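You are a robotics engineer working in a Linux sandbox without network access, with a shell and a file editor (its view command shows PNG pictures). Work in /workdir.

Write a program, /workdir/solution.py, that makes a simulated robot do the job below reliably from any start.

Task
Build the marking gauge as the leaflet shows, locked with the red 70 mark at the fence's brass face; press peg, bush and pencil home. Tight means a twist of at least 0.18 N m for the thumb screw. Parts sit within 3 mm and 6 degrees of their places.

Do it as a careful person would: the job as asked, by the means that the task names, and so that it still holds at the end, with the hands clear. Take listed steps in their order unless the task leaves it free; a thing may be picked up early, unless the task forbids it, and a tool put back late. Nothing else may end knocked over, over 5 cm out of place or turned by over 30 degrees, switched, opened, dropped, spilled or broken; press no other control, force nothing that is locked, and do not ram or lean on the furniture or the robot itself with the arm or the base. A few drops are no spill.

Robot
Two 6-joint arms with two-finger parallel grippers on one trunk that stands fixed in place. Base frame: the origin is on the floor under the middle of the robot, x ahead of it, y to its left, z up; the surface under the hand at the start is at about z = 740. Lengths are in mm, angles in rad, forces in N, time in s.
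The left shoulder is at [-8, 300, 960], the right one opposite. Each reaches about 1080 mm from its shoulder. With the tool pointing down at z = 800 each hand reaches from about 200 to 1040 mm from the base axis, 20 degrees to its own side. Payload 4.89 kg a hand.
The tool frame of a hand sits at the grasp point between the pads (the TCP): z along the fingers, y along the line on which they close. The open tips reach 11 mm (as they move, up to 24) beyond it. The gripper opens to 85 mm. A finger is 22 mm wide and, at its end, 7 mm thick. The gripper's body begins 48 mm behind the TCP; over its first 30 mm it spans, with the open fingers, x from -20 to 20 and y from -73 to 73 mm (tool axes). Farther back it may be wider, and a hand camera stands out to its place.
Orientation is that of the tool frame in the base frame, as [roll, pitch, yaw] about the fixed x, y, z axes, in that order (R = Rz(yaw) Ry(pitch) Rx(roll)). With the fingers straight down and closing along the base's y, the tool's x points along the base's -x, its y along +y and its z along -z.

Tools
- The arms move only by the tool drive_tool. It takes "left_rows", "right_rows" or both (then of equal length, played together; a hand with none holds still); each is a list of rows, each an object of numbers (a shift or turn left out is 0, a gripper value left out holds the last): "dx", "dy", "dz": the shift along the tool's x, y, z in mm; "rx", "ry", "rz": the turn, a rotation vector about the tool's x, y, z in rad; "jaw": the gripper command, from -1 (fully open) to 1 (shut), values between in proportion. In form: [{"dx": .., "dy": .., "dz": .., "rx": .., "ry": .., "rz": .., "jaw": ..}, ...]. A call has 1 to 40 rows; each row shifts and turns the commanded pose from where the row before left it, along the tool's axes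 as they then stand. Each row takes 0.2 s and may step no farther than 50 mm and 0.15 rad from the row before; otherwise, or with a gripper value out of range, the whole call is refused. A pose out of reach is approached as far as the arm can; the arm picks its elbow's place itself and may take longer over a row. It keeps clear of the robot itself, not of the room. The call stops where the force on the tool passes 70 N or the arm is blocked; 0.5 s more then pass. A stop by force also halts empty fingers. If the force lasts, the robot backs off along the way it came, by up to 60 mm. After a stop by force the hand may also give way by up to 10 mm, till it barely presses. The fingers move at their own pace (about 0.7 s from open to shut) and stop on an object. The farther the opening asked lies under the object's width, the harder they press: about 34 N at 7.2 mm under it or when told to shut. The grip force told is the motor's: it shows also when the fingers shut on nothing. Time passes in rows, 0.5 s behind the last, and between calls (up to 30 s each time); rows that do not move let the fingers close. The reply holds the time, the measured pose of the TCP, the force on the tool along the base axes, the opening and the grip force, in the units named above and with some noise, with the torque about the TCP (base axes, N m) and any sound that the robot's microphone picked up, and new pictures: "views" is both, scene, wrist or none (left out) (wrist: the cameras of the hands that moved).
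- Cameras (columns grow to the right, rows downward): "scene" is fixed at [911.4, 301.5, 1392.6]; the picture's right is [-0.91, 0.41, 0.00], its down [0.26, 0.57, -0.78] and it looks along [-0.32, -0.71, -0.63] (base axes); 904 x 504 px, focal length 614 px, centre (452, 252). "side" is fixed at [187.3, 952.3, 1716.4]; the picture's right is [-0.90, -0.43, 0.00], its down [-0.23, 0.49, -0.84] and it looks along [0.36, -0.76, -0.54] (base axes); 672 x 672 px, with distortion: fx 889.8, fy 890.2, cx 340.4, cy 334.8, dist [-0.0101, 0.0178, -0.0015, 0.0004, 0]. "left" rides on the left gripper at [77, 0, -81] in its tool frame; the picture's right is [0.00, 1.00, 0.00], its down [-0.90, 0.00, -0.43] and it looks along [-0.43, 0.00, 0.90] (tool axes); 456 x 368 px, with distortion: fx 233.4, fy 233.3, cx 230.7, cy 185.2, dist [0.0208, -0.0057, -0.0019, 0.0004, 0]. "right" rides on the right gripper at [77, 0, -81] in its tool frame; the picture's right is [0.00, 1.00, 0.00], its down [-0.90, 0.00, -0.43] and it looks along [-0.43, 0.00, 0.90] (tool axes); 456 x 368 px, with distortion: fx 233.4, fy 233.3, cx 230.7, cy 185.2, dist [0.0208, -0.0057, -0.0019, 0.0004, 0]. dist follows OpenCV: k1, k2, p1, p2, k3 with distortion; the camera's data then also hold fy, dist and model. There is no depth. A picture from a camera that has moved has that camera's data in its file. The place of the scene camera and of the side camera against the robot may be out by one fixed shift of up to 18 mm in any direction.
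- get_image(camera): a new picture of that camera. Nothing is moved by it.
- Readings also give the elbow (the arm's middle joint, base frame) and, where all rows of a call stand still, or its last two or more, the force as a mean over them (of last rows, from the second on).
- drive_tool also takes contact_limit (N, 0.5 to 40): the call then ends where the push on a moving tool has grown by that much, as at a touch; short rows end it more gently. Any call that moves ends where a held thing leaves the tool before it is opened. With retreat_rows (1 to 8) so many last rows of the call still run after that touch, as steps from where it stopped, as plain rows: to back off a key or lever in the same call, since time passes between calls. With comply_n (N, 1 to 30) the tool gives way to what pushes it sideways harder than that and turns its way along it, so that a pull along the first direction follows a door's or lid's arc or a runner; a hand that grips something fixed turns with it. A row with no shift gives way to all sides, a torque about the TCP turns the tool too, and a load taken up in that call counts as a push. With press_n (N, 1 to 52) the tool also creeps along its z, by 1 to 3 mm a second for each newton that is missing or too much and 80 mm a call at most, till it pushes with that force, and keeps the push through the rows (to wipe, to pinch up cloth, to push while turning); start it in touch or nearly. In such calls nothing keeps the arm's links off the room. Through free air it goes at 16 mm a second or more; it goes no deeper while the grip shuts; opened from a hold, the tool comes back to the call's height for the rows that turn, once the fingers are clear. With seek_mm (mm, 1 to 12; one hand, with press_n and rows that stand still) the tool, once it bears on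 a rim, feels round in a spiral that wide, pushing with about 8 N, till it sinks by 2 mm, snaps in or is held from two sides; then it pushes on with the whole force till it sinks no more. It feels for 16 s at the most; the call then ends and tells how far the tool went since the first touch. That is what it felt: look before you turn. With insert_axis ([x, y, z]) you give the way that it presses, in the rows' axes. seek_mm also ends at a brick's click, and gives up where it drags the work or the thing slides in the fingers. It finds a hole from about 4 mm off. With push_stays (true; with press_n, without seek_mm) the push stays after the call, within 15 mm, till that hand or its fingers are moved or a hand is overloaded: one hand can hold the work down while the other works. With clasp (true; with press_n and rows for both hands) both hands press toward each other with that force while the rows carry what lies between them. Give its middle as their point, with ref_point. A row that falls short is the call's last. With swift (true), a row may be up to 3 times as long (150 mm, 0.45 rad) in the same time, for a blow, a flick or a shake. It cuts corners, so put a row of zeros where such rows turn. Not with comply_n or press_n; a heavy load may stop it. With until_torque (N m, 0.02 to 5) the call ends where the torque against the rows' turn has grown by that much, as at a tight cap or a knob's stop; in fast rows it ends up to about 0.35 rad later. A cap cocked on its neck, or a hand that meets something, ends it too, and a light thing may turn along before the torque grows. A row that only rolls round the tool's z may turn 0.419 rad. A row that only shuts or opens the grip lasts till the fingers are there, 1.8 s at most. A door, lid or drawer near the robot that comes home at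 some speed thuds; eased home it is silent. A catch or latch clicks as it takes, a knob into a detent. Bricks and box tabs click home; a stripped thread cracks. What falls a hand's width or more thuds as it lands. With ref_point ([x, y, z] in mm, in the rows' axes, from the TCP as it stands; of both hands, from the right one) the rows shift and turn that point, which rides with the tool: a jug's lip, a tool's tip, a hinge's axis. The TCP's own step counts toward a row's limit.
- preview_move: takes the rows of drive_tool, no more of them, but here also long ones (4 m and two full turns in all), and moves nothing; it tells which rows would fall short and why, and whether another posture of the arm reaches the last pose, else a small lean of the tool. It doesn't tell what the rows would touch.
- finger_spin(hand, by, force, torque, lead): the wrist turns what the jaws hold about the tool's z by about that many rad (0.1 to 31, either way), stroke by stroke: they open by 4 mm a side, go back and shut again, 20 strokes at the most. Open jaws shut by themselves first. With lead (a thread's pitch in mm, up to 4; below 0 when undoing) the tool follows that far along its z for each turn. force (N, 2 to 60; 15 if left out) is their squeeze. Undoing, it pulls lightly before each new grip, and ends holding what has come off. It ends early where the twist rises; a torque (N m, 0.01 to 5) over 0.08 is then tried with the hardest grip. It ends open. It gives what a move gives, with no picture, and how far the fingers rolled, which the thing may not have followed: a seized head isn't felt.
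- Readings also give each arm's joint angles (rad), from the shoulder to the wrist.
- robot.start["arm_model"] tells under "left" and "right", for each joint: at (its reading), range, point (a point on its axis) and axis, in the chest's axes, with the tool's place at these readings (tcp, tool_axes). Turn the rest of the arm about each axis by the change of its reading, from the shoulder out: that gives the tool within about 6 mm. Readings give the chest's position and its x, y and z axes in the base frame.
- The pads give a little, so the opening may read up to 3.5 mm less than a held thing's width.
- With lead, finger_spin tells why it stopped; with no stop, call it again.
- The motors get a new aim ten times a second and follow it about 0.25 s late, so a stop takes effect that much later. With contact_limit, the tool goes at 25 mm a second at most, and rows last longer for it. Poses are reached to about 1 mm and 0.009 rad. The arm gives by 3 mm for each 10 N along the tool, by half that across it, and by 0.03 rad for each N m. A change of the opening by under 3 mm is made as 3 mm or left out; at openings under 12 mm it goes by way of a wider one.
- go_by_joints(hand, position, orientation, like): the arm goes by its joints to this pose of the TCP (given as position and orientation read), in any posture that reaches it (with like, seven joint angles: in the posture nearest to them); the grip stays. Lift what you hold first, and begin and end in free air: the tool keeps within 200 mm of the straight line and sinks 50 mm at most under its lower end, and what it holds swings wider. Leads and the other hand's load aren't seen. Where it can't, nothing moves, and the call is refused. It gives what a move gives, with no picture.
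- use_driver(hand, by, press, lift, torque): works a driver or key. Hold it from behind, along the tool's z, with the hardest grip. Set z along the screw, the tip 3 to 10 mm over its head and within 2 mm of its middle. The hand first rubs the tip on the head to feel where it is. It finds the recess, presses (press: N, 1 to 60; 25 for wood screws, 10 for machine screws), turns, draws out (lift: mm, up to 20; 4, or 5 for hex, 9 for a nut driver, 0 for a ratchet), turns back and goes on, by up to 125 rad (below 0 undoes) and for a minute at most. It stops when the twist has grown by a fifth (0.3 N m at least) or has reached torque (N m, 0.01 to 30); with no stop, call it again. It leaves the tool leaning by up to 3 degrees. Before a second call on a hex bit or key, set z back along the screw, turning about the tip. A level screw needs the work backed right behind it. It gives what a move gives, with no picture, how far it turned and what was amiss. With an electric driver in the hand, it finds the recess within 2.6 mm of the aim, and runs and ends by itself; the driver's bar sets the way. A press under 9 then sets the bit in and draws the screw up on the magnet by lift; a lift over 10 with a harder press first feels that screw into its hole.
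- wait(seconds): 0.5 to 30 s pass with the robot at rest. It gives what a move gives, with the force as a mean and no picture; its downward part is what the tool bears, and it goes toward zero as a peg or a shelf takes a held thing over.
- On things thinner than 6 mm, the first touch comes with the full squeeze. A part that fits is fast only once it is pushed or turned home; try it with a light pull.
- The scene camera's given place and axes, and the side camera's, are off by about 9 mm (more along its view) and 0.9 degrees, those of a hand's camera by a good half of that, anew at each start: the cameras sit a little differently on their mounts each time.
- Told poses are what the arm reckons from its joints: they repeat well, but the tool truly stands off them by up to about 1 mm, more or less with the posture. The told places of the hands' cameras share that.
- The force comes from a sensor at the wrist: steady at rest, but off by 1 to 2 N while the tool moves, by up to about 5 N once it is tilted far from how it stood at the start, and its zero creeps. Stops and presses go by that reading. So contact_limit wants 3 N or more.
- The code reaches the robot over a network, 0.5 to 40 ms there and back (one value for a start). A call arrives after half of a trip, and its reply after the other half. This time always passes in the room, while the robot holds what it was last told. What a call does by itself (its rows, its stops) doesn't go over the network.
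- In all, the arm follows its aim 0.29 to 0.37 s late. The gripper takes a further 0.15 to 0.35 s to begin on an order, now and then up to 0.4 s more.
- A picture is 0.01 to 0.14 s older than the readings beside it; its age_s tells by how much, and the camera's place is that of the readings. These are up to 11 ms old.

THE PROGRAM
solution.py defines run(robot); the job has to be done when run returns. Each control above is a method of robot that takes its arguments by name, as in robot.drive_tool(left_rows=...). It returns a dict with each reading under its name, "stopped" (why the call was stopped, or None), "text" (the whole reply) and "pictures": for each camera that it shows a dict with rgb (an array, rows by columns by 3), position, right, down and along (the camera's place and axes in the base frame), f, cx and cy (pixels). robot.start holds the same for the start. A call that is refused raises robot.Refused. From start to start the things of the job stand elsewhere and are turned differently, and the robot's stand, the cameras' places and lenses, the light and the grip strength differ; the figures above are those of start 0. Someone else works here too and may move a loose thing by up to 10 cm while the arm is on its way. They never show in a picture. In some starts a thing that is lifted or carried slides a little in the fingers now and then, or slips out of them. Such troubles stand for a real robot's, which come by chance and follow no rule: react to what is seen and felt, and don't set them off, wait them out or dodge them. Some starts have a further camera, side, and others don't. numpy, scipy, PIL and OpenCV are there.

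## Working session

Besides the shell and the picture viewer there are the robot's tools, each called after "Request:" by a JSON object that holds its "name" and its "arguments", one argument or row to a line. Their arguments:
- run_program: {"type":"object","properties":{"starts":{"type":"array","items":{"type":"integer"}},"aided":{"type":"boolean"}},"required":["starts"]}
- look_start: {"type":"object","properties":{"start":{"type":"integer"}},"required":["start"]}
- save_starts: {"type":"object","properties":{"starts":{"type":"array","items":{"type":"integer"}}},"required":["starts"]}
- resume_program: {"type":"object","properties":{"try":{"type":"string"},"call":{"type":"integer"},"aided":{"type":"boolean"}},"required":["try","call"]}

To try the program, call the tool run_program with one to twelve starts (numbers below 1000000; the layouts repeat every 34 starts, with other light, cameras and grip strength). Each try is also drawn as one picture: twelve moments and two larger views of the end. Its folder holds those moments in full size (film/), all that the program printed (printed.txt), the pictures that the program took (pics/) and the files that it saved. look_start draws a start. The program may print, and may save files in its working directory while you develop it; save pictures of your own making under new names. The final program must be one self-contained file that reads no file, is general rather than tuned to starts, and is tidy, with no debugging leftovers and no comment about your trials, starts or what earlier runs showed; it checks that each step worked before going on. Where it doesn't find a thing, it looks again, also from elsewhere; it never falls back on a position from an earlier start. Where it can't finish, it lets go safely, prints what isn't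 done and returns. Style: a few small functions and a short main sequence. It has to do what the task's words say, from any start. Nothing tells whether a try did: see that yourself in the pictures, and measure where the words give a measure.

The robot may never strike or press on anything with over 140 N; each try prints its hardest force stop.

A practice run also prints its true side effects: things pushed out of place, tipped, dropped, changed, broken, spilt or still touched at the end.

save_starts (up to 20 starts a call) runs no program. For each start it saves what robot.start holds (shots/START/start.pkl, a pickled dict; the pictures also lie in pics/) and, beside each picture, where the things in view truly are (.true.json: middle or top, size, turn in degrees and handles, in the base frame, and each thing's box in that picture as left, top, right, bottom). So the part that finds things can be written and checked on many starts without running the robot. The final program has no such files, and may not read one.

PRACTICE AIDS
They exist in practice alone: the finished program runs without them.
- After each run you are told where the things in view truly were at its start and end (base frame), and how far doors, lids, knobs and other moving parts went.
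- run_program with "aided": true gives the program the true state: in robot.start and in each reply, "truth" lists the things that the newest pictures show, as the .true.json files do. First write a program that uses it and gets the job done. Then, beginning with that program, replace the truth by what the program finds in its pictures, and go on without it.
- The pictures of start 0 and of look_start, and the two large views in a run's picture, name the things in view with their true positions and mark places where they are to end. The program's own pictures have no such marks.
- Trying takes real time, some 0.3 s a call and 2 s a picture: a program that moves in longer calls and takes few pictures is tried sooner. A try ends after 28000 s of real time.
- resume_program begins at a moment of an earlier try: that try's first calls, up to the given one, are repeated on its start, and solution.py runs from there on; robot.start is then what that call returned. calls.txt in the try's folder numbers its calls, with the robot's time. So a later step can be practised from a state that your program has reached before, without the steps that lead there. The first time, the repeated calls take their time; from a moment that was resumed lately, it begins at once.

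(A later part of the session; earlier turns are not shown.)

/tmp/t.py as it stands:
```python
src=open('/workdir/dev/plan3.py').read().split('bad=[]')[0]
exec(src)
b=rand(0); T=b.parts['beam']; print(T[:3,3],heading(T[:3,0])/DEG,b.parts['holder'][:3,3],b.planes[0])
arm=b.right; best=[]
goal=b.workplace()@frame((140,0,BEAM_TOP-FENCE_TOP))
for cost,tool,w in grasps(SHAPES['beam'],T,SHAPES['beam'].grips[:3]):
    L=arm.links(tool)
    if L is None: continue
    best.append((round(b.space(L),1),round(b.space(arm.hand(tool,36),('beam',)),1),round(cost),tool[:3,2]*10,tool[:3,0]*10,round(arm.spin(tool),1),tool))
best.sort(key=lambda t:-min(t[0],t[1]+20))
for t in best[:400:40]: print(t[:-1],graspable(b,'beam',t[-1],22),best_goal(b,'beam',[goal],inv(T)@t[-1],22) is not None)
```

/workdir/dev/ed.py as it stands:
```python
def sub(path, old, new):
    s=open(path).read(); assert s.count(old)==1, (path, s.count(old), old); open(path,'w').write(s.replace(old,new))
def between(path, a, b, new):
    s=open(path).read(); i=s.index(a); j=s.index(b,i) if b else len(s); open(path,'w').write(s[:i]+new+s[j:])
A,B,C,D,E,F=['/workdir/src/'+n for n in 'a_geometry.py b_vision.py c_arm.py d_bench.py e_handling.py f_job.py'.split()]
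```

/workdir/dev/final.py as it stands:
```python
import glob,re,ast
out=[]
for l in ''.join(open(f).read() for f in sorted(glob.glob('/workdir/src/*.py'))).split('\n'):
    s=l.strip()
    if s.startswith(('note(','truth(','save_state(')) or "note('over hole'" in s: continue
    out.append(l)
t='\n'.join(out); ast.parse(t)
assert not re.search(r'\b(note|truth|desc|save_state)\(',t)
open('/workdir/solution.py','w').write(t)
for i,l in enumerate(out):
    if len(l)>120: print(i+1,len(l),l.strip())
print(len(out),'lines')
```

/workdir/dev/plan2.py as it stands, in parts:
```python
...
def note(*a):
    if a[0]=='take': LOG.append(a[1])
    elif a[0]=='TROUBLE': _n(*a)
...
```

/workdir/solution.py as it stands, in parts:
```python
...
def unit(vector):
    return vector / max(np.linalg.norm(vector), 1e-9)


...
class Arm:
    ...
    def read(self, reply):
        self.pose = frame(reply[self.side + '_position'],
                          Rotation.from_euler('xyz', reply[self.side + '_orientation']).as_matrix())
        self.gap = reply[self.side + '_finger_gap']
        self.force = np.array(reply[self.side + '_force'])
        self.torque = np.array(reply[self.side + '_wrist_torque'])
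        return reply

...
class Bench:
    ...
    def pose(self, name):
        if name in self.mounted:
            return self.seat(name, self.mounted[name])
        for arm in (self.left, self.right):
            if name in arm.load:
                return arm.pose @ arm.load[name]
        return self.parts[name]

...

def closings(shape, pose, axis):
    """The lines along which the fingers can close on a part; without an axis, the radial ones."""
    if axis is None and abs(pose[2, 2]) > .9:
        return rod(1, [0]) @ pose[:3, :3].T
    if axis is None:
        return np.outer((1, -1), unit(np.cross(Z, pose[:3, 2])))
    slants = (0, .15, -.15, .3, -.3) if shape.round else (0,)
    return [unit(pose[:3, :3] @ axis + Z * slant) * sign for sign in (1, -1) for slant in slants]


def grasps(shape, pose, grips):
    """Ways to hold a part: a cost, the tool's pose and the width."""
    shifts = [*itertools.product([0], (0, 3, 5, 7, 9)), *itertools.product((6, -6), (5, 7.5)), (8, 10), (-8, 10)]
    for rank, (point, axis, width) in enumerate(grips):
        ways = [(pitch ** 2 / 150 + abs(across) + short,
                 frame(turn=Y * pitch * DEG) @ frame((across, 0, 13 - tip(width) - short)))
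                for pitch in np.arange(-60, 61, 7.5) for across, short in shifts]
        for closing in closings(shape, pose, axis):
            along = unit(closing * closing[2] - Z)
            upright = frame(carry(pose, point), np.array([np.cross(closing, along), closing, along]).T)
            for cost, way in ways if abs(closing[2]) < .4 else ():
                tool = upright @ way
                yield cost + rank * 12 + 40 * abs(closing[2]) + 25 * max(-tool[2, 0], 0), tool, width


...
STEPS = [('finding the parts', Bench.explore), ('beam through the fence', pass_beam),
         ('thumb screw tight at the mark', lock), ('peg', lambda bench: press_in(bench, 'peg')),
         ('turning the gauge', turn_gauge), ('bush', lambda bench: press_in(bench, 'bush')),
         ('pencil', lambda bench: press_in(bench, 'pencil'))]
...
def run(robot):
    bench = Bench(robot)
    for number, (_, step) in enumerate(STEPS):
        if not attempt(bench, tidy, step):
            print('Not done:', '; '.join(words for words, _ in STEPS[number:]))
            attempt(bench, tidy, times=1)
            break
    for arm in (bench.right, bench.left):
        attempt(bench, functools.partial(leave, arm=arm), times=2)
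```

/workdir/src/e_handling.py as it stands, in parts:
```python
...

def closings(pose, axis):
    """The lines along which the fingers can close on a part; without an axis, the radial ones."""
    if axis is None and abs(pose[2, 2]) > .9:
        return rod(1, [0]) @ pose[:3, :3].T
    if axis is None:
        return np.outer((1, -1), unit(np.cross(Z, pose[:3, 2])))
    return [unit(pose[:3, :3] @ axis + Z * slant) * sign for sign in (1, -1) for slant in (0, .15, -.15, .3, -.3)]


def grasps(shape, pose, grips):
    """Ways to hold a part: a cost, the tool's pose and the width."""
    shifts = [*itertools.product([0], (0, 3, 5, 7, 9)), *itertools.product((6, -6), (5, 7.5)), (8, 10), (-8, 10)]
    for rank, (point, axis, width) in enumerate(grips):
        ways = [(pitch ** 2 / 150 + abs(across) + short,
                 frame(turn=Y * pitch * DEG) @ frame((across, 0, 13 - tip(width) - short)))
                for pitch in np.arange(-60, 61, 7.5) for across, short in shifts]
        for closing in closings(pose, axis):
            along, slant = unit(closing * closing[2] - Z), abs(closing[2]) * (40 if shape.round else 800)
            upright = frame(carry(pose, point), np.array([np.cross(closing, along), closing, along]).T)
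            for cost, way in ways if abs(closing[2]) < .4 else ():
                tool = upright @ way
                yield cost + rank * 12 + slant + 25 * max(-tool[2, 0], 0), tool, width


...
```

```bash
cd /workdir && sed -i 's/for slant in (0, .15, -.15, .3, -.3)\]/for slant in np.arange(-3, 4) * .143]/' src/e_handling.py && export OMP_NUM_THREADS=1 && python3 /tmp/t.py | cut -c1-150 | head -5; timeout 400 python3 dev/plan3.py x 0 22
```

```text
[ 621.3 -502.9  749.5] 5.96587169502569 [ 785. -453.  776.] (array([ 785., -594.,  740.]), array([0., 1., 0.]))
(np.float64(11.7), np.float64(-4.6), 346, array([-0.9, -4. , -9.1]), array([-9.9, -0.5,  1.2]), np.float64(-0.2)) False False
(np.float64(9.8), np.float64(-2.7), 335, array([-2.2, -4.1, -8.9]), array([-9.7,  0. ,  2.4]), np.float64(-0.2)) False False
(np.float64(9.0), np.float64(-4.6), 352, array([-0.9, -4. , -9.1]), array([ 9.9,  0.5, -1.2]), np.float64(2.9)) False False
(np.float64(8.2), np.float64(-7.3), 320, array([ 0.4, -3.9, -9.2]), array([-9.9, -1. ,  0. ]), np.float64(-0.3)) False False
0 FAIL TROUBLE the beam is not found where it can be gripped TROUBLE the beam is not found where it can be gripped TROUBLE the beam is not found where it can be gripped cpu 179
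22 FAIL TROUBLE the beam is not found where it can be gripped TROUBLE the beam is not found where it can be gripped TROUBLE the beam is not found where it can be gripped cpu 145
done 2
```

```bash
cd /workdir && cat > /tmp/e.py <<'E'
exec(open('dev/ed.py').read())
sub(E,"""    return [unit(pose[:3, :3] @ axis + Z * slant) * sign for sign in (1, -1) for slant in np.arange(-3, 4) * .143]
""","""    slants = (0, .15, -.15, .3, -.3) if shape.round else (0,)
    return [unit(pose[:3, :3] @ axis + Z * slant) * sign for sign in (1, -1) for slant in slants]
""")
sub(E,"def closings(pose, axis):","def closings(shape, pose, axis):")
sub(E,"""        for closing in closings(pose, axis):
            along, slant = unit(closing * closing[2] - Z), abs(closing[2]) * (40 if shape.round else 800)
""","""        for closing in closings(shape, pose, axis):
            along = unit(closing * closing[2] - Z)
""")
sub(E,"yield cost + rank * 12 + slant + 25","yield cost + rank * 12 + 40 * abs(closing[2]) + 25")
sub(F,"""    for number, (_, step) in enumerate(STEPS):
        note('STEP', _)
""","""    for number, (_, step) in enumerate(STEPS):
        note('STEP', _)
""")
E
python3 /tmp/e.py; python3 dev/final.py; cp -r src old/src_v5; cp solution.py old/solution_v5.py; sed -n '/^def insert/,/^def over/p;/^def attempt/,$p' solution.py
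```

```text
1362 lines
def insert(bench, name):
    """Sets a round part into its hole in the gauge and lets go of it."""
    arm, (mouth, stop, grips) = bench.right, ENTRIES[name]
    goal = fetch(bench, name, all_round(bench.seat(name, stop)), grips)
    tool = shifted(goal, Z * (mouth + 8 - stop)) @ inv(arm.load[name])
    bench.go(arm, shifted(tool, Z * 12))
    offsets = itertools.product((0, 1.9, -1.9, 3.8, -3.8), (0, 2, -2))
    probe(arm, tool, -Z, mouth - stop, unit(np.cross(Z, tool[:3, 1])), offsets)
    let_go(bench, arm)
    bench.mounted[name] = LOOSE.get(name, 0)


def over(bench, name, height, spin=-1.2):
def attempt(bench, *actions, times=14):
    """Does the actions, and after a mishap all of them anew; tells whether they got done."""
    for _ in range(times):
        try:
            for action in actions:
                action(bench)
            return True
        except (Trouble, bench.robot.Refused) as trouble:
            print(f'Mishap: {trouble}.')


def leave(bench, arm):
    """Lets go and takes the hand away."""
    let_go(bench, arm)
    arm.move(shifted(arm.aim, Z * 60))


def run(robot):
    bench = Bench(robot)
    for number, (_, step) in enumerate(STEPS):
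        if not attempt(bench, tidy, step):
            print('Not done:', '; '.join(words for words, _ in STEPS[number:]))
            attempt(bench, tidy, times=1)
            break
    for arm in (bench.right, bench.left):
        attempt(bench, functools.partial(leave, arm=arm), times=2)
```

Request:
{"name": "run_program", "arguments": {
  "starts": [102,105,107,108,110,117,122,125,129,131,133,135]
}}

```text
start 102: the program ran to its end; ended at 551 s after 334 calls; force stops 0; side effects: none; picture: runs/038_start102/film.png
truly, at the start (base frame, mm): gauge fence middle [850.0, -492.0, 768.0], turned 175.0 degrees; gauge beam middle [585.0, -275.0, 749.0], turned -84.0 degrees; thumb screw middle [823.0, -221.0, 753.0], turned 140.0 degrees; stop peg middle [785.0, -453.0, 775.0], turned -90.0 degrees; pencil bush middle [805.0, -122.0, 750.0], turned 68.0 degrees; pencil stub middle [784.0, -410.0, 786.0], turned -90.0 degrees; handle knob middle [580.0, 90.0, 751.0], turned -90.0 degrees; orange nail tin middle [650.0, 52.0, 769.0], turned -113.0 degrees; yellow nail tin middle [650.0, 130.0, 769.0], turned -130.0 degrees; black nail tin middle [728.0, 52.0, 769.0], turned -79.0 degrees; white nail tin middle [728.0, 130.0, 769.0], turned -96.0 degrees
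truly, at the end (base frame, mm): gauge fence middle [448.0, -233.0, 768.0], turned -90.0 degrees; gauge beam middle [448.0, -234.0, 767.0], turned -90.0 degrees; thumb screw middle [448.0, -233.0, 797.0], turned -63.0 degrees; stop peg middle [449.0, -149.0, 776.0], turned 44.0 degrees; pencil bush middle [448.0, -319.0, 773.0], turned 131.0 degrees; pencil stub middle [448.0, -319.0, 788.0], turned -114.0 degrees; handle knob middle [580.0, 90.0, 751.0], turned -90.0 degrees; orange nail tin middle [650.0, 52.0, 769.0], turned -113.0 degrees; yellow nail tin middle [650.0, 130.0, 769.0], turned -130.0 degrees; black nail tin middle [728.0, 52.0, 769.0], turned -79.0 degrees; white nail tin middle [728.0, 130.0, 769.0], turned -96.0 degrees; blue nail tin middle [806.0, 52.0, 769.0], turned -45.0 degrees; red nail tin middle [806.0, 130.0, 769.0], turned -62.0 degrees

start 105: the program ran to its end; ended at 681 s after 457 calls; force stops 0; side effects: none; picture: runs/038_start105/film.png
truly, at the start (base frame, mm): gauge fence middle [561.0, -317.0, 768.0], turned -146.0 degrees; gauge beam middle [707.0, -184.0, 749.0], turned -103.0 degrees; thumb screw middle [717.0, -586.0, 753.0], turned -76.0 degrees; stop peg middle [735.0, -503.0, 775.0], turned -90.0 degrees; pencil bush middle [716.0, -110.0, 768.0], turned 178.0 degrees; pencil stub middle [734.0, -460.0, 786.0], turned -90.0 degrees; orange nail tin middle [600.0, 2.0, 769.0], turned -113.0 degrees; yellow nail tin middle [600.0, 80.0, 769.0], turned -130.0 degrees; handle knob middle [530.0, 40.0, 751.0], turned -90.0 degrees; black nail tin middle [678.0, 2.0, 769.0], turned -79.0 degrees; white nail tin middle [678.0, 80.0, 769.0], turned -96.0 degrees; blue nail tin middle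 [756.0, 2.0, 769.0], turned -45.0 degrees; red nail tin middle [756.0, 80.0, 769.0], turned -62.0 degrees; tote floor middle [610.0, 270.0, 747.0], turned -90.0 degrees; long divider middle [735.0, 240.0, 764.0], turned -90.0 degrees; tote side middle [775.0, 240.0, 764.0], turned -90.0 degrees
truly, at the end (base frame, mm): gauge fence middle [404.0, -231.0, 768.0], turned -92.0 degrees; gauge beam middle [404.0, -231.0, 767.0], turned -91.0 degrees; thumb screw middle [404.0, -231.0, 797.0], turned -91.0 degrees; stop peg middle [406.0, -146.0, 776.0], turned 30.0 degrees; pencil bush middle [403.0, -316.0, 773.0], turned 162.0 degrees; pencil stub middle [403.0, -316.0, 788.0], turned -95.0 degrees; handle knob middle [530.0, 40.0, 751.0], turned -90.0 degrees; orange nail tin middle [600.0, 2.0, 769.0], turned -113.0 degrees; yellow nail tin middle [600.0, 80.0, 769.0], turned -130.0 degrees; black nail tin middle [678.0, 2.0, 769.0], turned -79.0 degrees; white nail tin middle [678.0, 80.0, 769.0], turned -96.0 degrees; blue nail tin middle [756.0, 2.0, 769.0], turned -45.0 degrees; red nail tin middle [756.0, 80.0, 769.0], turned -62.0 degrees; tote floor middle [610.0, 270.0, 747.0], turned -90.0 degrees
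Mishap: the beam has slipped out of the fingers.
Mishap: the beam is not in the fingers.

start 107: the program ran to its end; ended at 845 s after 536 calls; force stops 0; side effects: none; picture: runs/038_start107/film.png
truly, at the start (base frame, mm): gauge fence middle [653.0, -180.0, 768.0], turned -65.0 degrees; gauge beam middle [763.0, -161.0, 749.0], turned 72.0 degrees; thumb screw middle [628.0, -415.0, 753.0], turned -15.0 degrees; stop peg middle [735.0, -453.0, 775.0], turned -90.0 degrees; pencil bush middle [757.0, -96.0, 754.0], turned 157.0 degrees; pencil stub middle [734.0, -411.0, 786.0], turned -90.0 degrees; orange nail tin middle [600.0, 52.0, 769.0], turned -113.0 degrees; yellow nail tin middle [600.0, 130.0, 769.0], turned -130.0 degrees; black nail tin middle [678.0, 52.0, 769.0], turned -79.0 degrees; handle knob middle [530.0, 90.0, 751.0], turned -90.0 degrees; white nail tin middle [678.0, 130.0, 769.0], turned -96.0 degrees; blue nail tin middle [756.0, 52.0, 769.0], turned -45.0 degrees; red nail tin middle [756.0, 130.0, 769.0], turned -62.0 degrees; marking gauge leaflet middle [938.0, -267.0, 873.0], turned -91.0 degrees; long divider middle [735.0, 290.0, 764.0], turned -90.0 degrees; tote floor middle [610.0, 320.0, 747.0], turned -90.0 degrees
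truly, at the end (base frame, mm): gauge fence middle [405.0, -232.0, 768.0], turned -89.0 degrees; gauge beam middle [405.0, -233.0, 767.0], turned -90.0 degrees; thumb screw middle [405.0, -232.0, 797.0], turned -27.0 degrees; stop peg middle [404.0, -148.0, 776.0], turned 29.0 degrees; pencil bush middle [405.0, -318.0, 773.0], turned 15.0 degrees; pencil stub middle [405.0, -318.0, 788.0], turned -104.0 degrees; handle knob middle [530.0, 90.0, 751.0], turned -90.0 degrees; orange nail tin middle [600.0, 52.0, 769.0], turned -113.0 degrees; yellow nail tin middle [600.0, 130.0, 769.0], turned -130.0 degrees; black nail tin middle [678.0, 52.0, 769.0], turned -79.0 degrees; white nail tin middle [678.0, 130.0, 769.0], turned -96.0 degrees; blue nail tin middle [756.0, 52.0, 769.0], turned -45.0 degrees; red nail tin middle [756.0, 130.0, 769.0], turned -62.0 degrees
Mishap: the beam is not where it was.
Mishap: the beam has slipped out of the fingers.
Mishap: the bush has slipped out of the fingers.

start 108: the program ran to its end; ended at 1147 s after 642 calls; force stops 0; side effects: none; picture: runs/038_start108/film.png
truly, at the start (base frame, mm): gauge fence middle [781.0, -564.0, 768.0], turned -81.0 degrees; gauge beam middle [643.0, -158.0, 749.0], turned -95.0 degrees; thumb screw middle [524.0, -352.0, 753.0], turned -80.0 degrees; stop peg middle [735.0, -503.0, 775.0], turned -90.0 degrees; pencil bush middle [601.0, -397.0, 750.0], turned -150.0 degrees; pencil stub middle [734.0, -460.0, 786.0], turned -90.0 degrees; orange nail tin middle [600.0, 2.0, 769.0], turned -113.0 degrees; handle knob middle [530.0, 40.0, 751.0], turned -90.0 degrees; yellow nail tin middle [600.0, 80.0, 769.0], turned -130.0 degrees; black nail tin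 middle [678.0, 2.0, 769.0], turned -79.0 degrees; white nail tin middle [678.0, 80.0, 769.0], turned -96.0 degrees; blue nail tin middle [756.0, 2.0, 769.0], turned -45.0 degrees; red nail tin middle [756.0, 80.0, 769.0], turned -62.0 degrees
truly, at the end (base frame, mm): gauge fence middle [403.0, -230.0, 768.0], turned 89.0 degrees; gauge beam middle [403.0, -231.0, 767.0], turned 89.0 degrees; thumb screw middle [403.0, -230.0, 797.0], turned 65.0 degrees; stop peg middle [495.0, -368.0, 755.0], turned -131.0 degrees; pencil bush middle [601.0, -397.0, 750.0], turned -150.0 degrees; pencil stub middle [734.0, -460.0, 786.0], turned -90.0 degrees; handle knob middle [530.0, 40.0, 751.0], turned -90.0 degrees; orange nail tin middle [600.0, 2.0, 769.0], turned -113.0 degrees; yellow nail tin middle [600.0, 80.0, 769.0], turned -130.0 degrees; black nail tin middle [678.0, 2.0, 769.0], turned -79.0 degrees; white nail tin middle [678.0, 80.0, 769.0], turned -96.0 degrees; blue nail tin middle [756.0, 2.0, 769.0], turned -45.0 degrees; red nail tin middle [756.0, 80.0, 769.0], turned -62.0 degrees; tote floor middle [610.0, 270.0, 747.0], turned -90.0 degrees
Mishap: the fence is not where it was.
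Mishap: the screw has slipped out of the fingers.
Mishap: the screw has slipped out of the fingers.
Mishap: the screw has slipped out of the fingers.
Mishap: the peg has slipped out of the fingers.
Mishap: the peg is not in the fingers.
Mishap: the peg is not in the fingers.
Mishap: the peg is not in the fingers.
Mishap: the peg is not in the fingers.
Mishap: the peg is not in the fingers.
Mishap: the peg is not in the fingers.
Mishap: the peg is not in the fingers.
Mishap: the peg is not in the fingers.
Mishap: the peg is not in the fingers.
Mishap: the peg is not in the fingers.
Mishap: the peg is not in the fingers.
Mishap: the peg is not in the fingers.
Mishap: the peg is not in the fingers.
Not done: peg; turning the gauge; bush; pencil

start 110: the program ran to its end; ended at 588 s after 366 calls; force stops 0; side effects: none; picture: runs/038_start110/film.png
truly, at the start (base frame, mm): gauge fence middle [747.0, -534.0, 768.0], turned 169.0 degrees; gauge beam middle [874.0, -501.0, 749.0], turned 87.0 degrees; thumb screw middle [772.0, -250.0, 753.0], turned -50.0 degrees; stop peg middle [835.0, -503.0, 775.0], turned -90.0 degrees; pencil bush middle [771.0, -431.0, 750.0], turned -175.0 degrees; pencil stub middle [834.0, -460.0, 786.0], turned -90.0 degrees; orange nail tin middle [700.0, 2.0, 769.0], turned -113.0 degrees; handle knob middle [630.0, 40.0, 751.0], turned -90.0 degrees; yellow nail tin middle [700.0, 80.0, 769.0], turned -130.0 degrees; black nail tin middle [778.0, 2.0, 769.0], turned -79.0 degrees; white nail tin middle [778.0, 80.0, 769.0], turned -96.0 degrees; blue nail tin middle [856.0, 2.0, 769.0], turned -45.0 degrees; red nail tin middle [856.0, 80.0, 769.0], turned -62.0 degrees
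truly, at the end (base frame, mm): gauge fence middle [500.0, -231.0, 768.0], turned -91.0 degrees; gauge beam middle [500.0, -231.0, 767.0], turned -91.0 degrees; thumb screw middle [500.0, -231.0, 797.0], turned 132.0 degrees; stop peg middle [501.0, -146.0, 776.0], turned 29.0 degrees; pencil bush middle [499.0, -316.0, 773.0], turned 164.0 degrees; pencil stub middle [499.0, -316.0, 788.0], turned -177.0 degrees; handle knob middle [630.0, 40.0, 751.0], turned -90.0 degrees; orange nail tin middle [700.0, 2.0, 769.0], turned -113.0 degrees; yellow nail tin middle [700.0, 80.0, 769.0], turned -130.0 degrees; black nail tin middle [778.0, 2.0, 769.0], turned -79.0 degrees; white nail tin middle [778.0, 80.0, 769.0], turned -96.0 degrees; blue nail tin middle [856.0, 2.0, 769.0], turned -45.0 degrees; red nail tin middle [856.0, 80.0, 769.0], turned -62.0 degrees; tote floor middle [710.0, 270.0, 747.0], turned -90.0 degrees

start 117: the program ran to its end; ended at 680 s after 440 calls; force stops 0; side effects: none; picture: runs/038_start117/film.png
truly, at the start (base frame, mm): gauge fence middle [601.0, -299.0, 768.0], turned 125.0 degrees; gauge beam middle [790.0, -71.0, 749.0], turned 29.0 degrees; thumb screw middle [745.0, -172.0, 753.0], turned -45.0 degrees; stop peg middle [835.0, -453.0, 775.0], turned -90.0 degrees; pencil bush middle [807.0, -291.0, 749.0], turned 114.0 degrees; pencil stub middle [834.0, -410.0, 786.0], turned -90.0 degrees; handle knob middle [630.0, 90.0, 751.0], turned -90.0 degrees; orange nail tin middle [700.0, 52.0, 769.0], turned -113.0 degrees; yellow nail tin middle [700.0, 130.0, 769.0], turned -130.0 degrees
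truly, at the end (base frame, mm): gauge fence middle [500.0, -236.0, 768.0], turned -90.0 degrees; gauge beam middle [501.0, -237.0, 767.0], turned -90.0 degrees; thumb screw middle [500.0, -236.0, 797.0], turned 138.0 degrees; stop peg middle [501.0, -152.0, 776.0], turned 30.0 degrees; pencil bush middle [500.0, -322.0, 773.0], turned -165.0 degrees; pencil stub middle [500.0, -322.0, 788.0], turned -176.0 degrees; handle knob middle [630.0, 90.0, 751.0], turned -90.0 degrees; orange nail tin middle [700.0, 52.0, 769.0], turned -113.0 degrees; yellow nail tin middle [700.0, 130.0, 769.0], turned -130.0 degrees; black nail tin middle [778.0, 52.0, 769.0], turned -79.0 degrees; white nail tin middle [778.0, 130.0, 769.0], turned -96.0 degrees; blue nail tin middle [856.0, 52.0, 769.0], turned -45.0 degrees; red nail tin middle [856.0, 130.0, 769.0], turned -62.0 degrees
Mishap: the beam has slipped out of the fingers.
Mishap: the beam sticks in the fence.

start 122: the program ran to its end; ended at 579 s after 362 calls; force stops 0; side effects: none; picture: runs/038_start122/film.png
truly, at the start (base frame, mm): gauge fence middle [568.0, -324.0, 768.0], turned -41.0 degrees; gauge beam middle [578.0, -443.0, 749.0], turned -13.0 degrees; thumb screw middle [777.0, -573.0, 753.0], turned 91.0 degrees; stop peg middle [735.0, -503.0, 775.0], turned -90.0 degrees; pencil bush middle [680.0, -191.0, 750.0], turned 178.0 degrees; pencil stub middle [734.0, -460.0, 786.0], turned -90.0 degrees; orange nail tin middle [600.0, 2.0, 769.0], turned -113.0 degrees; yellow nail tin middle [600.0, 80.0, 769.0], turned -130.0 degrees; handle knob middle [530.0, 40.0, 751.0], turned -90.0 degrees; black nail tin middle [678.0, 2.0, 769.0], turned -79.0 degrees;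 white nail tin middle [678.0, 80.0, 769.0], turned -96.0 degrees; blue nail tin middle [756.0, 2.0, 769.0], turned -45.0 degrees; red nail tin middle [756.0, 80.0, 769.0], turned -62.0 degrees; tote floor middle [610.0, 270.0, 747.0], turned -90.0 degrees; long divider middle [735.0, 240.0, 764.0], turned -90.0 degrees; tote side middle [775.0, 240.0, 764.0], turned -90.0 degrees
truly, at the end (base frame, mm): gauge fence middle [399.0, -233.0, 768.0], turned -91.0 degrees; gauge beam middle [399.0, -234.0, 767.0], turned -91.0 degrees; thumb screw middle [399.0, -233.0, 797.0], turned -117.0 degrees; stop peg middle [401.0, -149.0, 776.0], turned 30.0 degrees; pencil bush middle [397.0, -319.0, 773.0], turned 116.0 degrees; pencil stub middle [397.0, -319.0, 788.0], turned 179.0 degrees; handle knob middle [530.0, 40.0, 751.0], turned -90.0 degrees; orange nail tin middle [600.0, 2.0, 769.0], turned -113.0 degrees; yellow nail tin middle [600.0, 80.0, 769.0], turned -130.0 degrees; black nail tin middle [678.0, 2.0, 769.0], turned -79.0 degrees; white nail tin middle [678.0, 80.0, 769.0], turned -96.0 degrees; blue nail tin middle [756.0, 2.0, 769.0], turned -45.0 degrees; red nail tin middle [756.0, 80.0, 769.0], turned -62.0 degrees; tote floor middle [610.0, 270.0, 747.0], turned -90.0 degrees

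start 125: the program ran to its end; ended at 613 s after 399 calls; force stops 0; side effects: none; picture: runs/038_start125/film.png
truly, at the start (base frame, mm): gauge fence middle [742.0, -224.0, 768.0], turned -140.0 degrees; gauge beam middle [707.0, -61.0, 749.0], turned 12.0 degrees; thumb screw middle [835.0, -437.0, 753.0], turned -143.0 degrees; stop peg middle [785.0, -453.0, 775.0], turned -90.0 degrees; pencil bush middle [846.0, -487.0, 750.0], turned -40.0 degrees; pencil stub middle [784.0, -410.0, 786.0], turned -90.0 degrees; orange nail tin middle [650.0, 52.0, 769.0], turned -113.0 degrees; handle knob middle [580.0, 90.0, 751.0], turned -90.0 degrees; yellow nail tin middle [650.0, 130.0, 769.0], turned -130.0 degrees; black nail tin middle [728.0, 52.0, 769.0], turned -79.0 degrees; white nail tin middle [728.0, 130.0, 769.0], turned -96.0 degrees; blue nail tin middle [806.0, 52.0, 769.0], turned -45.0 degrees; red nail tin middle [806.0, 130.0, 769.0], turned -62.0 degrees
truly, at the end (base frame, mm): gauge fence middle [451.0, -224.0, 768.0], turned -90.0 degrees; gauge beam middle [452.0, -224.0, 767.0], turned -90.0 degrees; thumb screw middle [451.0, -224.0, 797.0], turned -132.0 degrees; stop peg middle [452.0, -139.0, 776.0], turned 30.0 degrees; pencil bush middle [451.0, -309.0, 773.0], turned -167.0 degrees; pencil stub middle [451.0, -309.0, 788.0], turned -178.0 degrees; handle knob middle [580.0, 90.0, 751.0], turned -90.0 degrees; orange nail tin middle [650.0, 52.0, 769.0], turned -113.0 degrees; yellow nail tin middle [650.0, 130.0, 769.0], turned -130.0 degrees; black nail tin middle [728.0, 52.0, 769.0], turned -79.0 degrees; white nail tin middle [728.0, 130.0, 769.0], turned -96.0 degrees; blue nail tin middle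 [806.0, 52.0, 769.0], turned -45.0 degrees; red nail tin middle [806.0, 130.0, 769.0], turned -62.0 degrees
Mishap: the bush has slipped out of the fingers.

start 129: the program ran to its end; ended at 546 s after 332 calls; force stops 0; side effects: none; picture: runs/038_start129/film.png
truly, at the start (base frame, mm): gauge fence middle [781.0, -291.0, 768.0], turned 1.0 degrees; gauge beam middle [879.0, -244.0, 749.0], turned 98.0 degrees; thumb screw middle [899.0, -561.0, 753.0], turned -40.0 degrees; stop peg middle [835.0, -503.0, 775.0], turned -90.0 degrees; pencil bush middle [758.0, -135.0, 750.0], turned -60.0 degrees; pencil stub middle [834.0, -461.0, 786.0], turned -90.0 degrees; handle knob middle [630.0, 40.0, 751.0], turned -90.0 degrees; orange nail tin middle [700.0, 2.0, 769.0], turned -113.0 degrees; yellow nail tin middle [700.0, 80.0, 769.0], turned -130.0 degrees; black nail tin middle [778.0, 2.0, 769.0], turned -79.0 degrees
truly, at the end (base frame, mm): gauge fence middle [506.0, -237.0, 768.0], turned -90.0 degrees; gauge beam middle [506.0, -238.0, 767.0], turned -90.0 degrees; thumb screw middle [506.0, -237.0, 797.0], turned -137.0 degrees; stop peg middle [506.0, -153.0, 776.0], turned 30.0 degrees; pencil bush middle [506.0, -323.0, 773.0], turned 164.0 degrees; pencil stub middle [506.0, -323.0, 788.0], turned -177.0 degrees; handle knob middle [630.0, 40.0, 751.0], turned -90.0 degrees; orange nail tin middle [700.0, 2.0, 769.0], turned -113.0 degrees; yellow nail tin middle [700.0, 80.0, 769.0], turned -130.0 degrees; black nail tin middle [778.0, 2.0, 769.0], turned -79.0 degrees; white nail tin middle [778.0, 80.0, 769.0], turned -96.0 degrees; blue nail tin middle [856.0, 2.0, 769.0], turned -45.0 degrees; red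 nail tin middle [856.0, 80.0, 769.0], turned -62.0 degrees; tote floor middle [710.0, 270.0, 747.0], turned -90.0 degrees

start 131: the program ran to its end; ended at 732 s after 490 calls; force stops 0; side effects: none; picture: runs/038_start131/film.png
truly, at the start (base frame, mm): gauge fence middle [557.0, -174.0, 768.0], turned -73.0 degrees; gauge beam middle [555.0, -439.0, 749.0], turned -16.0 degrees; thumb screw middle [746.0, -642.0, 753.0], turned -146.0 degrees; stop peg middle [735.0, -553.0, 775.0], turned -90.0 degrees; pencil bush middle [818.0, -562.0, 750.0], turned -94.0 degrees; pencil stub middle [734.0, -510.0, 786.0], turned -90.0 degrees; orange nail tin middle [600.0, -48.0, 769.0], turned -113.0 degrees; handle knob middle [530.0, -10.0, 751.0], turned -90.0 degrees; yellow nail tin middle [600.0, 30.0, 769.0], turned -130.0 degrees; black nail tin middle [678.0, -48.0, 769.0], turned -79.0 degrees; white nail tin middle [678.0, 30.0, 769.0], turned -96.0 degrees; blue nail tin middle [756.0, -48.0, 769.0], turned -45.0 degrees; red nail tin middle [756.0, 30.0, 769.0], turned -62.0 degrees
truly, at the end (base frame, mm): gauge fence middle [401.0, -230.0, 768.0], turned -90.0 degrees; gauge beam middle [401.0, -231.0, 767.0], turned -90.0 degrees; thumb screw middle [401.0, -230.0, 797.0], turned -72.0 degrees; stop peg middle [401.0, -146.0, 776.0], turned 13.0 degrees; pencil bush middle [401.0, -316.0, 773.0], turned -88.0 degrees; pencil stub middle [401.0, -316.0, 788.0], turned -82.0 degrees; handle knob middle [530.0, -10.0, 751.0], turned -90.0 degrees; orange nail tin middle [600.0, -48.0, 769.0], turned -113.0 degrees; yellow nail tin middle [600.0, 30.0, 769.0], turned -130.0 degrees; black nail tin middle [678.0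, -48.0, 769.0], turned -79.0 degrees; white nail tin middle [678.0, 30.0, 769.0], turned -96.0 degrees; blue nail tin middle [756.0, -48.0, 769.0], turned -45.0 degrees; red nail tin middle [756.0, 30.0, 769.0], turned -62.0 degrees; tote floor middle [610.0, 220.0, 747.0], turned -90.0 degrees; long divider middle [735.0, 190.0, 764.0], turned -90.0 degrees
Mishap: the beam is not where it was.
Mishap: the fence or the beam is not found.
Mishap: the fence is not where it was.

start 133: the program ran to its end; ended at 774 s after 510 calls; force stops 0; side effects: none; picture: runs/038_start133/film.png
truly, at the start (base frame, mm): gauge fence middle [539.0, -399.0, 768.0], turned 81.0 degrees; gauge beam middle [755.0, -257.0, 749.0], turned 95.0 degrees; thumb screw middle [756.0, -392.0, 753.0], turned -15.0 degrees; stop peg middle [785.0, -553.0, 775.0], turned -90.0 degrees; pencil bush middle [581.0, -332.0, 750.0], turned -160.0 degrees; pencil stub middle [784.0, -510.0, 786.0], turned -90.0 degrees; handle knob middle [580.0, -10.0, 751.0], turned -90.0 degrees; orange nail tin middle [650.0, -48.0, 769.0], turned -113.0 degrees; yellow nail tin middle [650.0, 30.0, 769.0], turned -130.0 degrees; black nail tin middle [728.0, -48.0, 769.0], turned -79.0 degrees; white nail tin middle [728.0, 30.0, 769.0], turned -96.0 degrees; blue nail tin middle [806.0, -48.0, 769.0], turned -45.0 degrees; red nail tin middle [806.0, 30.0, 769.0], turned -62.0 degrees
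truly, at the end (base frame, mm): gauge fence middle [451.0, -231.0, 768.0], turned -91.0 degrees; gauge beam middle [451.0, -232.0, 767.0], turned -91.0 degrees; thumb screw middle [451.0, -231.0, 797.0], turned -37.0 degrees; stop peg middle [453.0, -147.0, 776.0], turned 13.0 degrees; pencil bush middle [450.0, -317.0, 773.0], turned 131.0 degrees; pencil stub middle [450.0, -317.0, 788.0], turned -84.0 degrees; handle knob middle [580.0, -10.0, 751.0], turned -90.0 degrees; orange nail tin middle [650.0, -48.0, 769.0], turned -113.0 degrees; yellow nail tin middle [650.0, 30.0, 769.0], turned -130.0 degrees; black nail tin middle [728.0, -48.0, 769.0], turned -79.0 degrees; white nail tin middle [728.0, 30.0, 769.0], turned -96.0 degrees; blue nail tin middle [806.0, -48.0, 769.0], turned -45.0 degrees; red nail tin middle [806.0, 30.0, 769.0], turned -62.0 degrees; tote floor middle [660.0, 220.0, 747.0], turned -90.0 degrees
Mishap: the edge of the free bench is not seen.
Mishap: the pencil has slipped out of the fingers.
Mishap: the pencil is not in its hole.
Mishap: the pencil is not in its hole.
Mishap: the pencil has slipped out of the fingers.

start 135: the program ran to its end; ended at 620 s after 378 calls; force stops 1, the hardest at 77 N; side effects: none; picture: runs/038_start135/film.png
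truly, at the start (base frame, mm): gauge fence middle [594.0, -239.0, 768.0], turned 123.0 degrees; gauge beam middle [693.0, -222.0, 749.0], turned -106.0 degrees; thumb screw middle [617.0, -478.0, 753.0], turned -123.0 degrees; stop peg middle [735.0, -553.0, 775.0], turned -90.0 degrees; pencil bush middle [779.0, -571.0, 750.0], turned -101.0 degrees; pencil stub middle [734.0, -510.0, 786.0], turned -90.0 degrees; orange nail tin middle [600.0, -48.0, 769.0], turned -113.0 degrees; handle knob middle [530.0, -10.0, 751.0], turned -90.0 degrees; yellow nail tin middle [600.0, 30.0, 769.0], turned -130.0 degrees; black nail tin middle [678.0, -48.0, 769.0], turned -79.0 degrees; white nail tin middle [678.0, 30.0, 769.0], turned -96.0 degrees; blue nail tin middle [756.0, -48.0, 769.0], turned -45.0 degrees; red nail tin middle [756.0, 30.0, 769.0], turned -62.0 degrees; tote floor middle [610.0, 220.0, 747.0], turned -90.0 degrees
truly, at the end (base frame, mm): gauge fence middle [404.0, -232.0, 768.0], turned -86.0 degrees; gauge beam middle [404.0, -232.0, 767.0], turned -86.0 degrees; thumb screw middle [404.0, -232.0, 797.0], turned -120.0 degrees; stop peg middle [398.0, -148.0, 776.0], turned 19.0 degrees; pencil bush middle [410.0, -317.0, 773.0], turned 144.0 degrees; pencil stub middle [410.0, -317.0, 788.0], turned -96.0 degrees; handle knob middle [530.0, -10.0, 751.0], turned -90.0 degrees; orange nail tin middle [600.0, -48.0, 769.0], turned -113.0 degrees; yellow nail tin middle [600.0, 30.0, 769.0], turned -130.0 degrees; black nail tin middle [678.0, -48.0, 769.0], turned -79.0 degrees; white nail tin middle [678.0, 30.0, 769.0], turned -96.0 degrees; blue nail tin middle [756.0, -48.0, 769.0], turned -45.0 degrees; red nail tin middle [756.0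, 30.0, 769.0], turned -62.0 degrees; tote floor middle [610.0, 220.0, 747.0], turned -90.0 degrees
Mishap: the right arm did not get through: stopped in row 6 (right hand): the force on the tool passed its limit at 77 N (the readings are from after the stop); the commanded pose is now the measured one.
```

```bash
cd /workdir && ls runs/038_start108/pics | grep png | wc -l; ls runs/038_start108/pics | grep png | tail -22 | tr '\n' ' '; cat > dev/p.py <<'E'
# p.py run i j k ... : program's own pictures by index
import sys,glob
from PIL import Image,ImageDraw
fs=sorted(f for f in glob.glob(f'/workdir/runs/{sys.argv[1]}/pics/*.png') if 'scene' not in f and 'side' not in f)
a=sys.argv[2:]; sc=2 if 'big' in a else 1
ims=[]
for i in (int(x) for x in a if x!='big'):
    f=fs[i] if i<0 else [f for f in fs if int(f.split('/')[-1].split('_')[0])==i][0]
    im=Image.open(f).convert('RGB').resize((456*sc,368*sc),Image.BICUBIC); ImageDraw.Draw(im).text((4,4),f.split('/')[-1],fill=(255,0,0)); ims.append(im)
n=2 if sc==2 else 4; S=Image.new('RGB',(min(n,len(ims))*460*sc,-(-len(ims)//n)*370*sc))
for k,im in enumerate(ims): S.paste(im,(k%n*460*sc,k//n*370*sc))
S.save('/tmp/a.png')
E
python3 dev/p.py 038_start108 -5 -11 big; tail -32 runs/038_start108/calls.txt | tr '\n' ';'
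```

```text
157
620_right.png 622_right.png 624_right.png 626_right.png 628_right.png 631_right.png 639_right.png 641_right.png 643_right.png 645_right.png 648_right.png 651_right.png 665_right.png 667_right.png 669_right.png 671_right.png 673_right.png 677_right.png 685_right.png 687_right.png 689_right.png 691_right.png 611 1097.4 s get_image;612 1098.9 s drive_tool;613 1098.9 s get_image;614 1100.4 s drive_tool;615 1100.4 s get_image;616 1101.9 s drive_tool;617 1101.9 s get_image;618 1104.3 s drive_tool;619 1104.4 s get_image;620 1120.0 s drive_tool;621 1123.2 s drive_tool;622 1123.3 s get_image;623 1124.3 s drive_tool;624 1125.4 s drive_tool;625 1127.0 s drive_tool;626 1128.3 s drive_tool;627 1129.3 s drive_tool;628 1130.6 s drive_tool;629 1133.8 s drive_tool;630 1133.9 s get_image;631 1135.3 s drive_tool;632 1135.3 s get_image;633 1136.8 s drive_tool;634 1136.8 s get_image;635 1138.3 s drive_tool;636 1138.4 s get_image;637 1140.4 s drive_tool;638 1141.8 s drive_tool;639 1143.1 s drive_tool;640 1144.5 s drive_tool;641 1146.2 s drive_tool;642 1147.4 s drive_tool;
```

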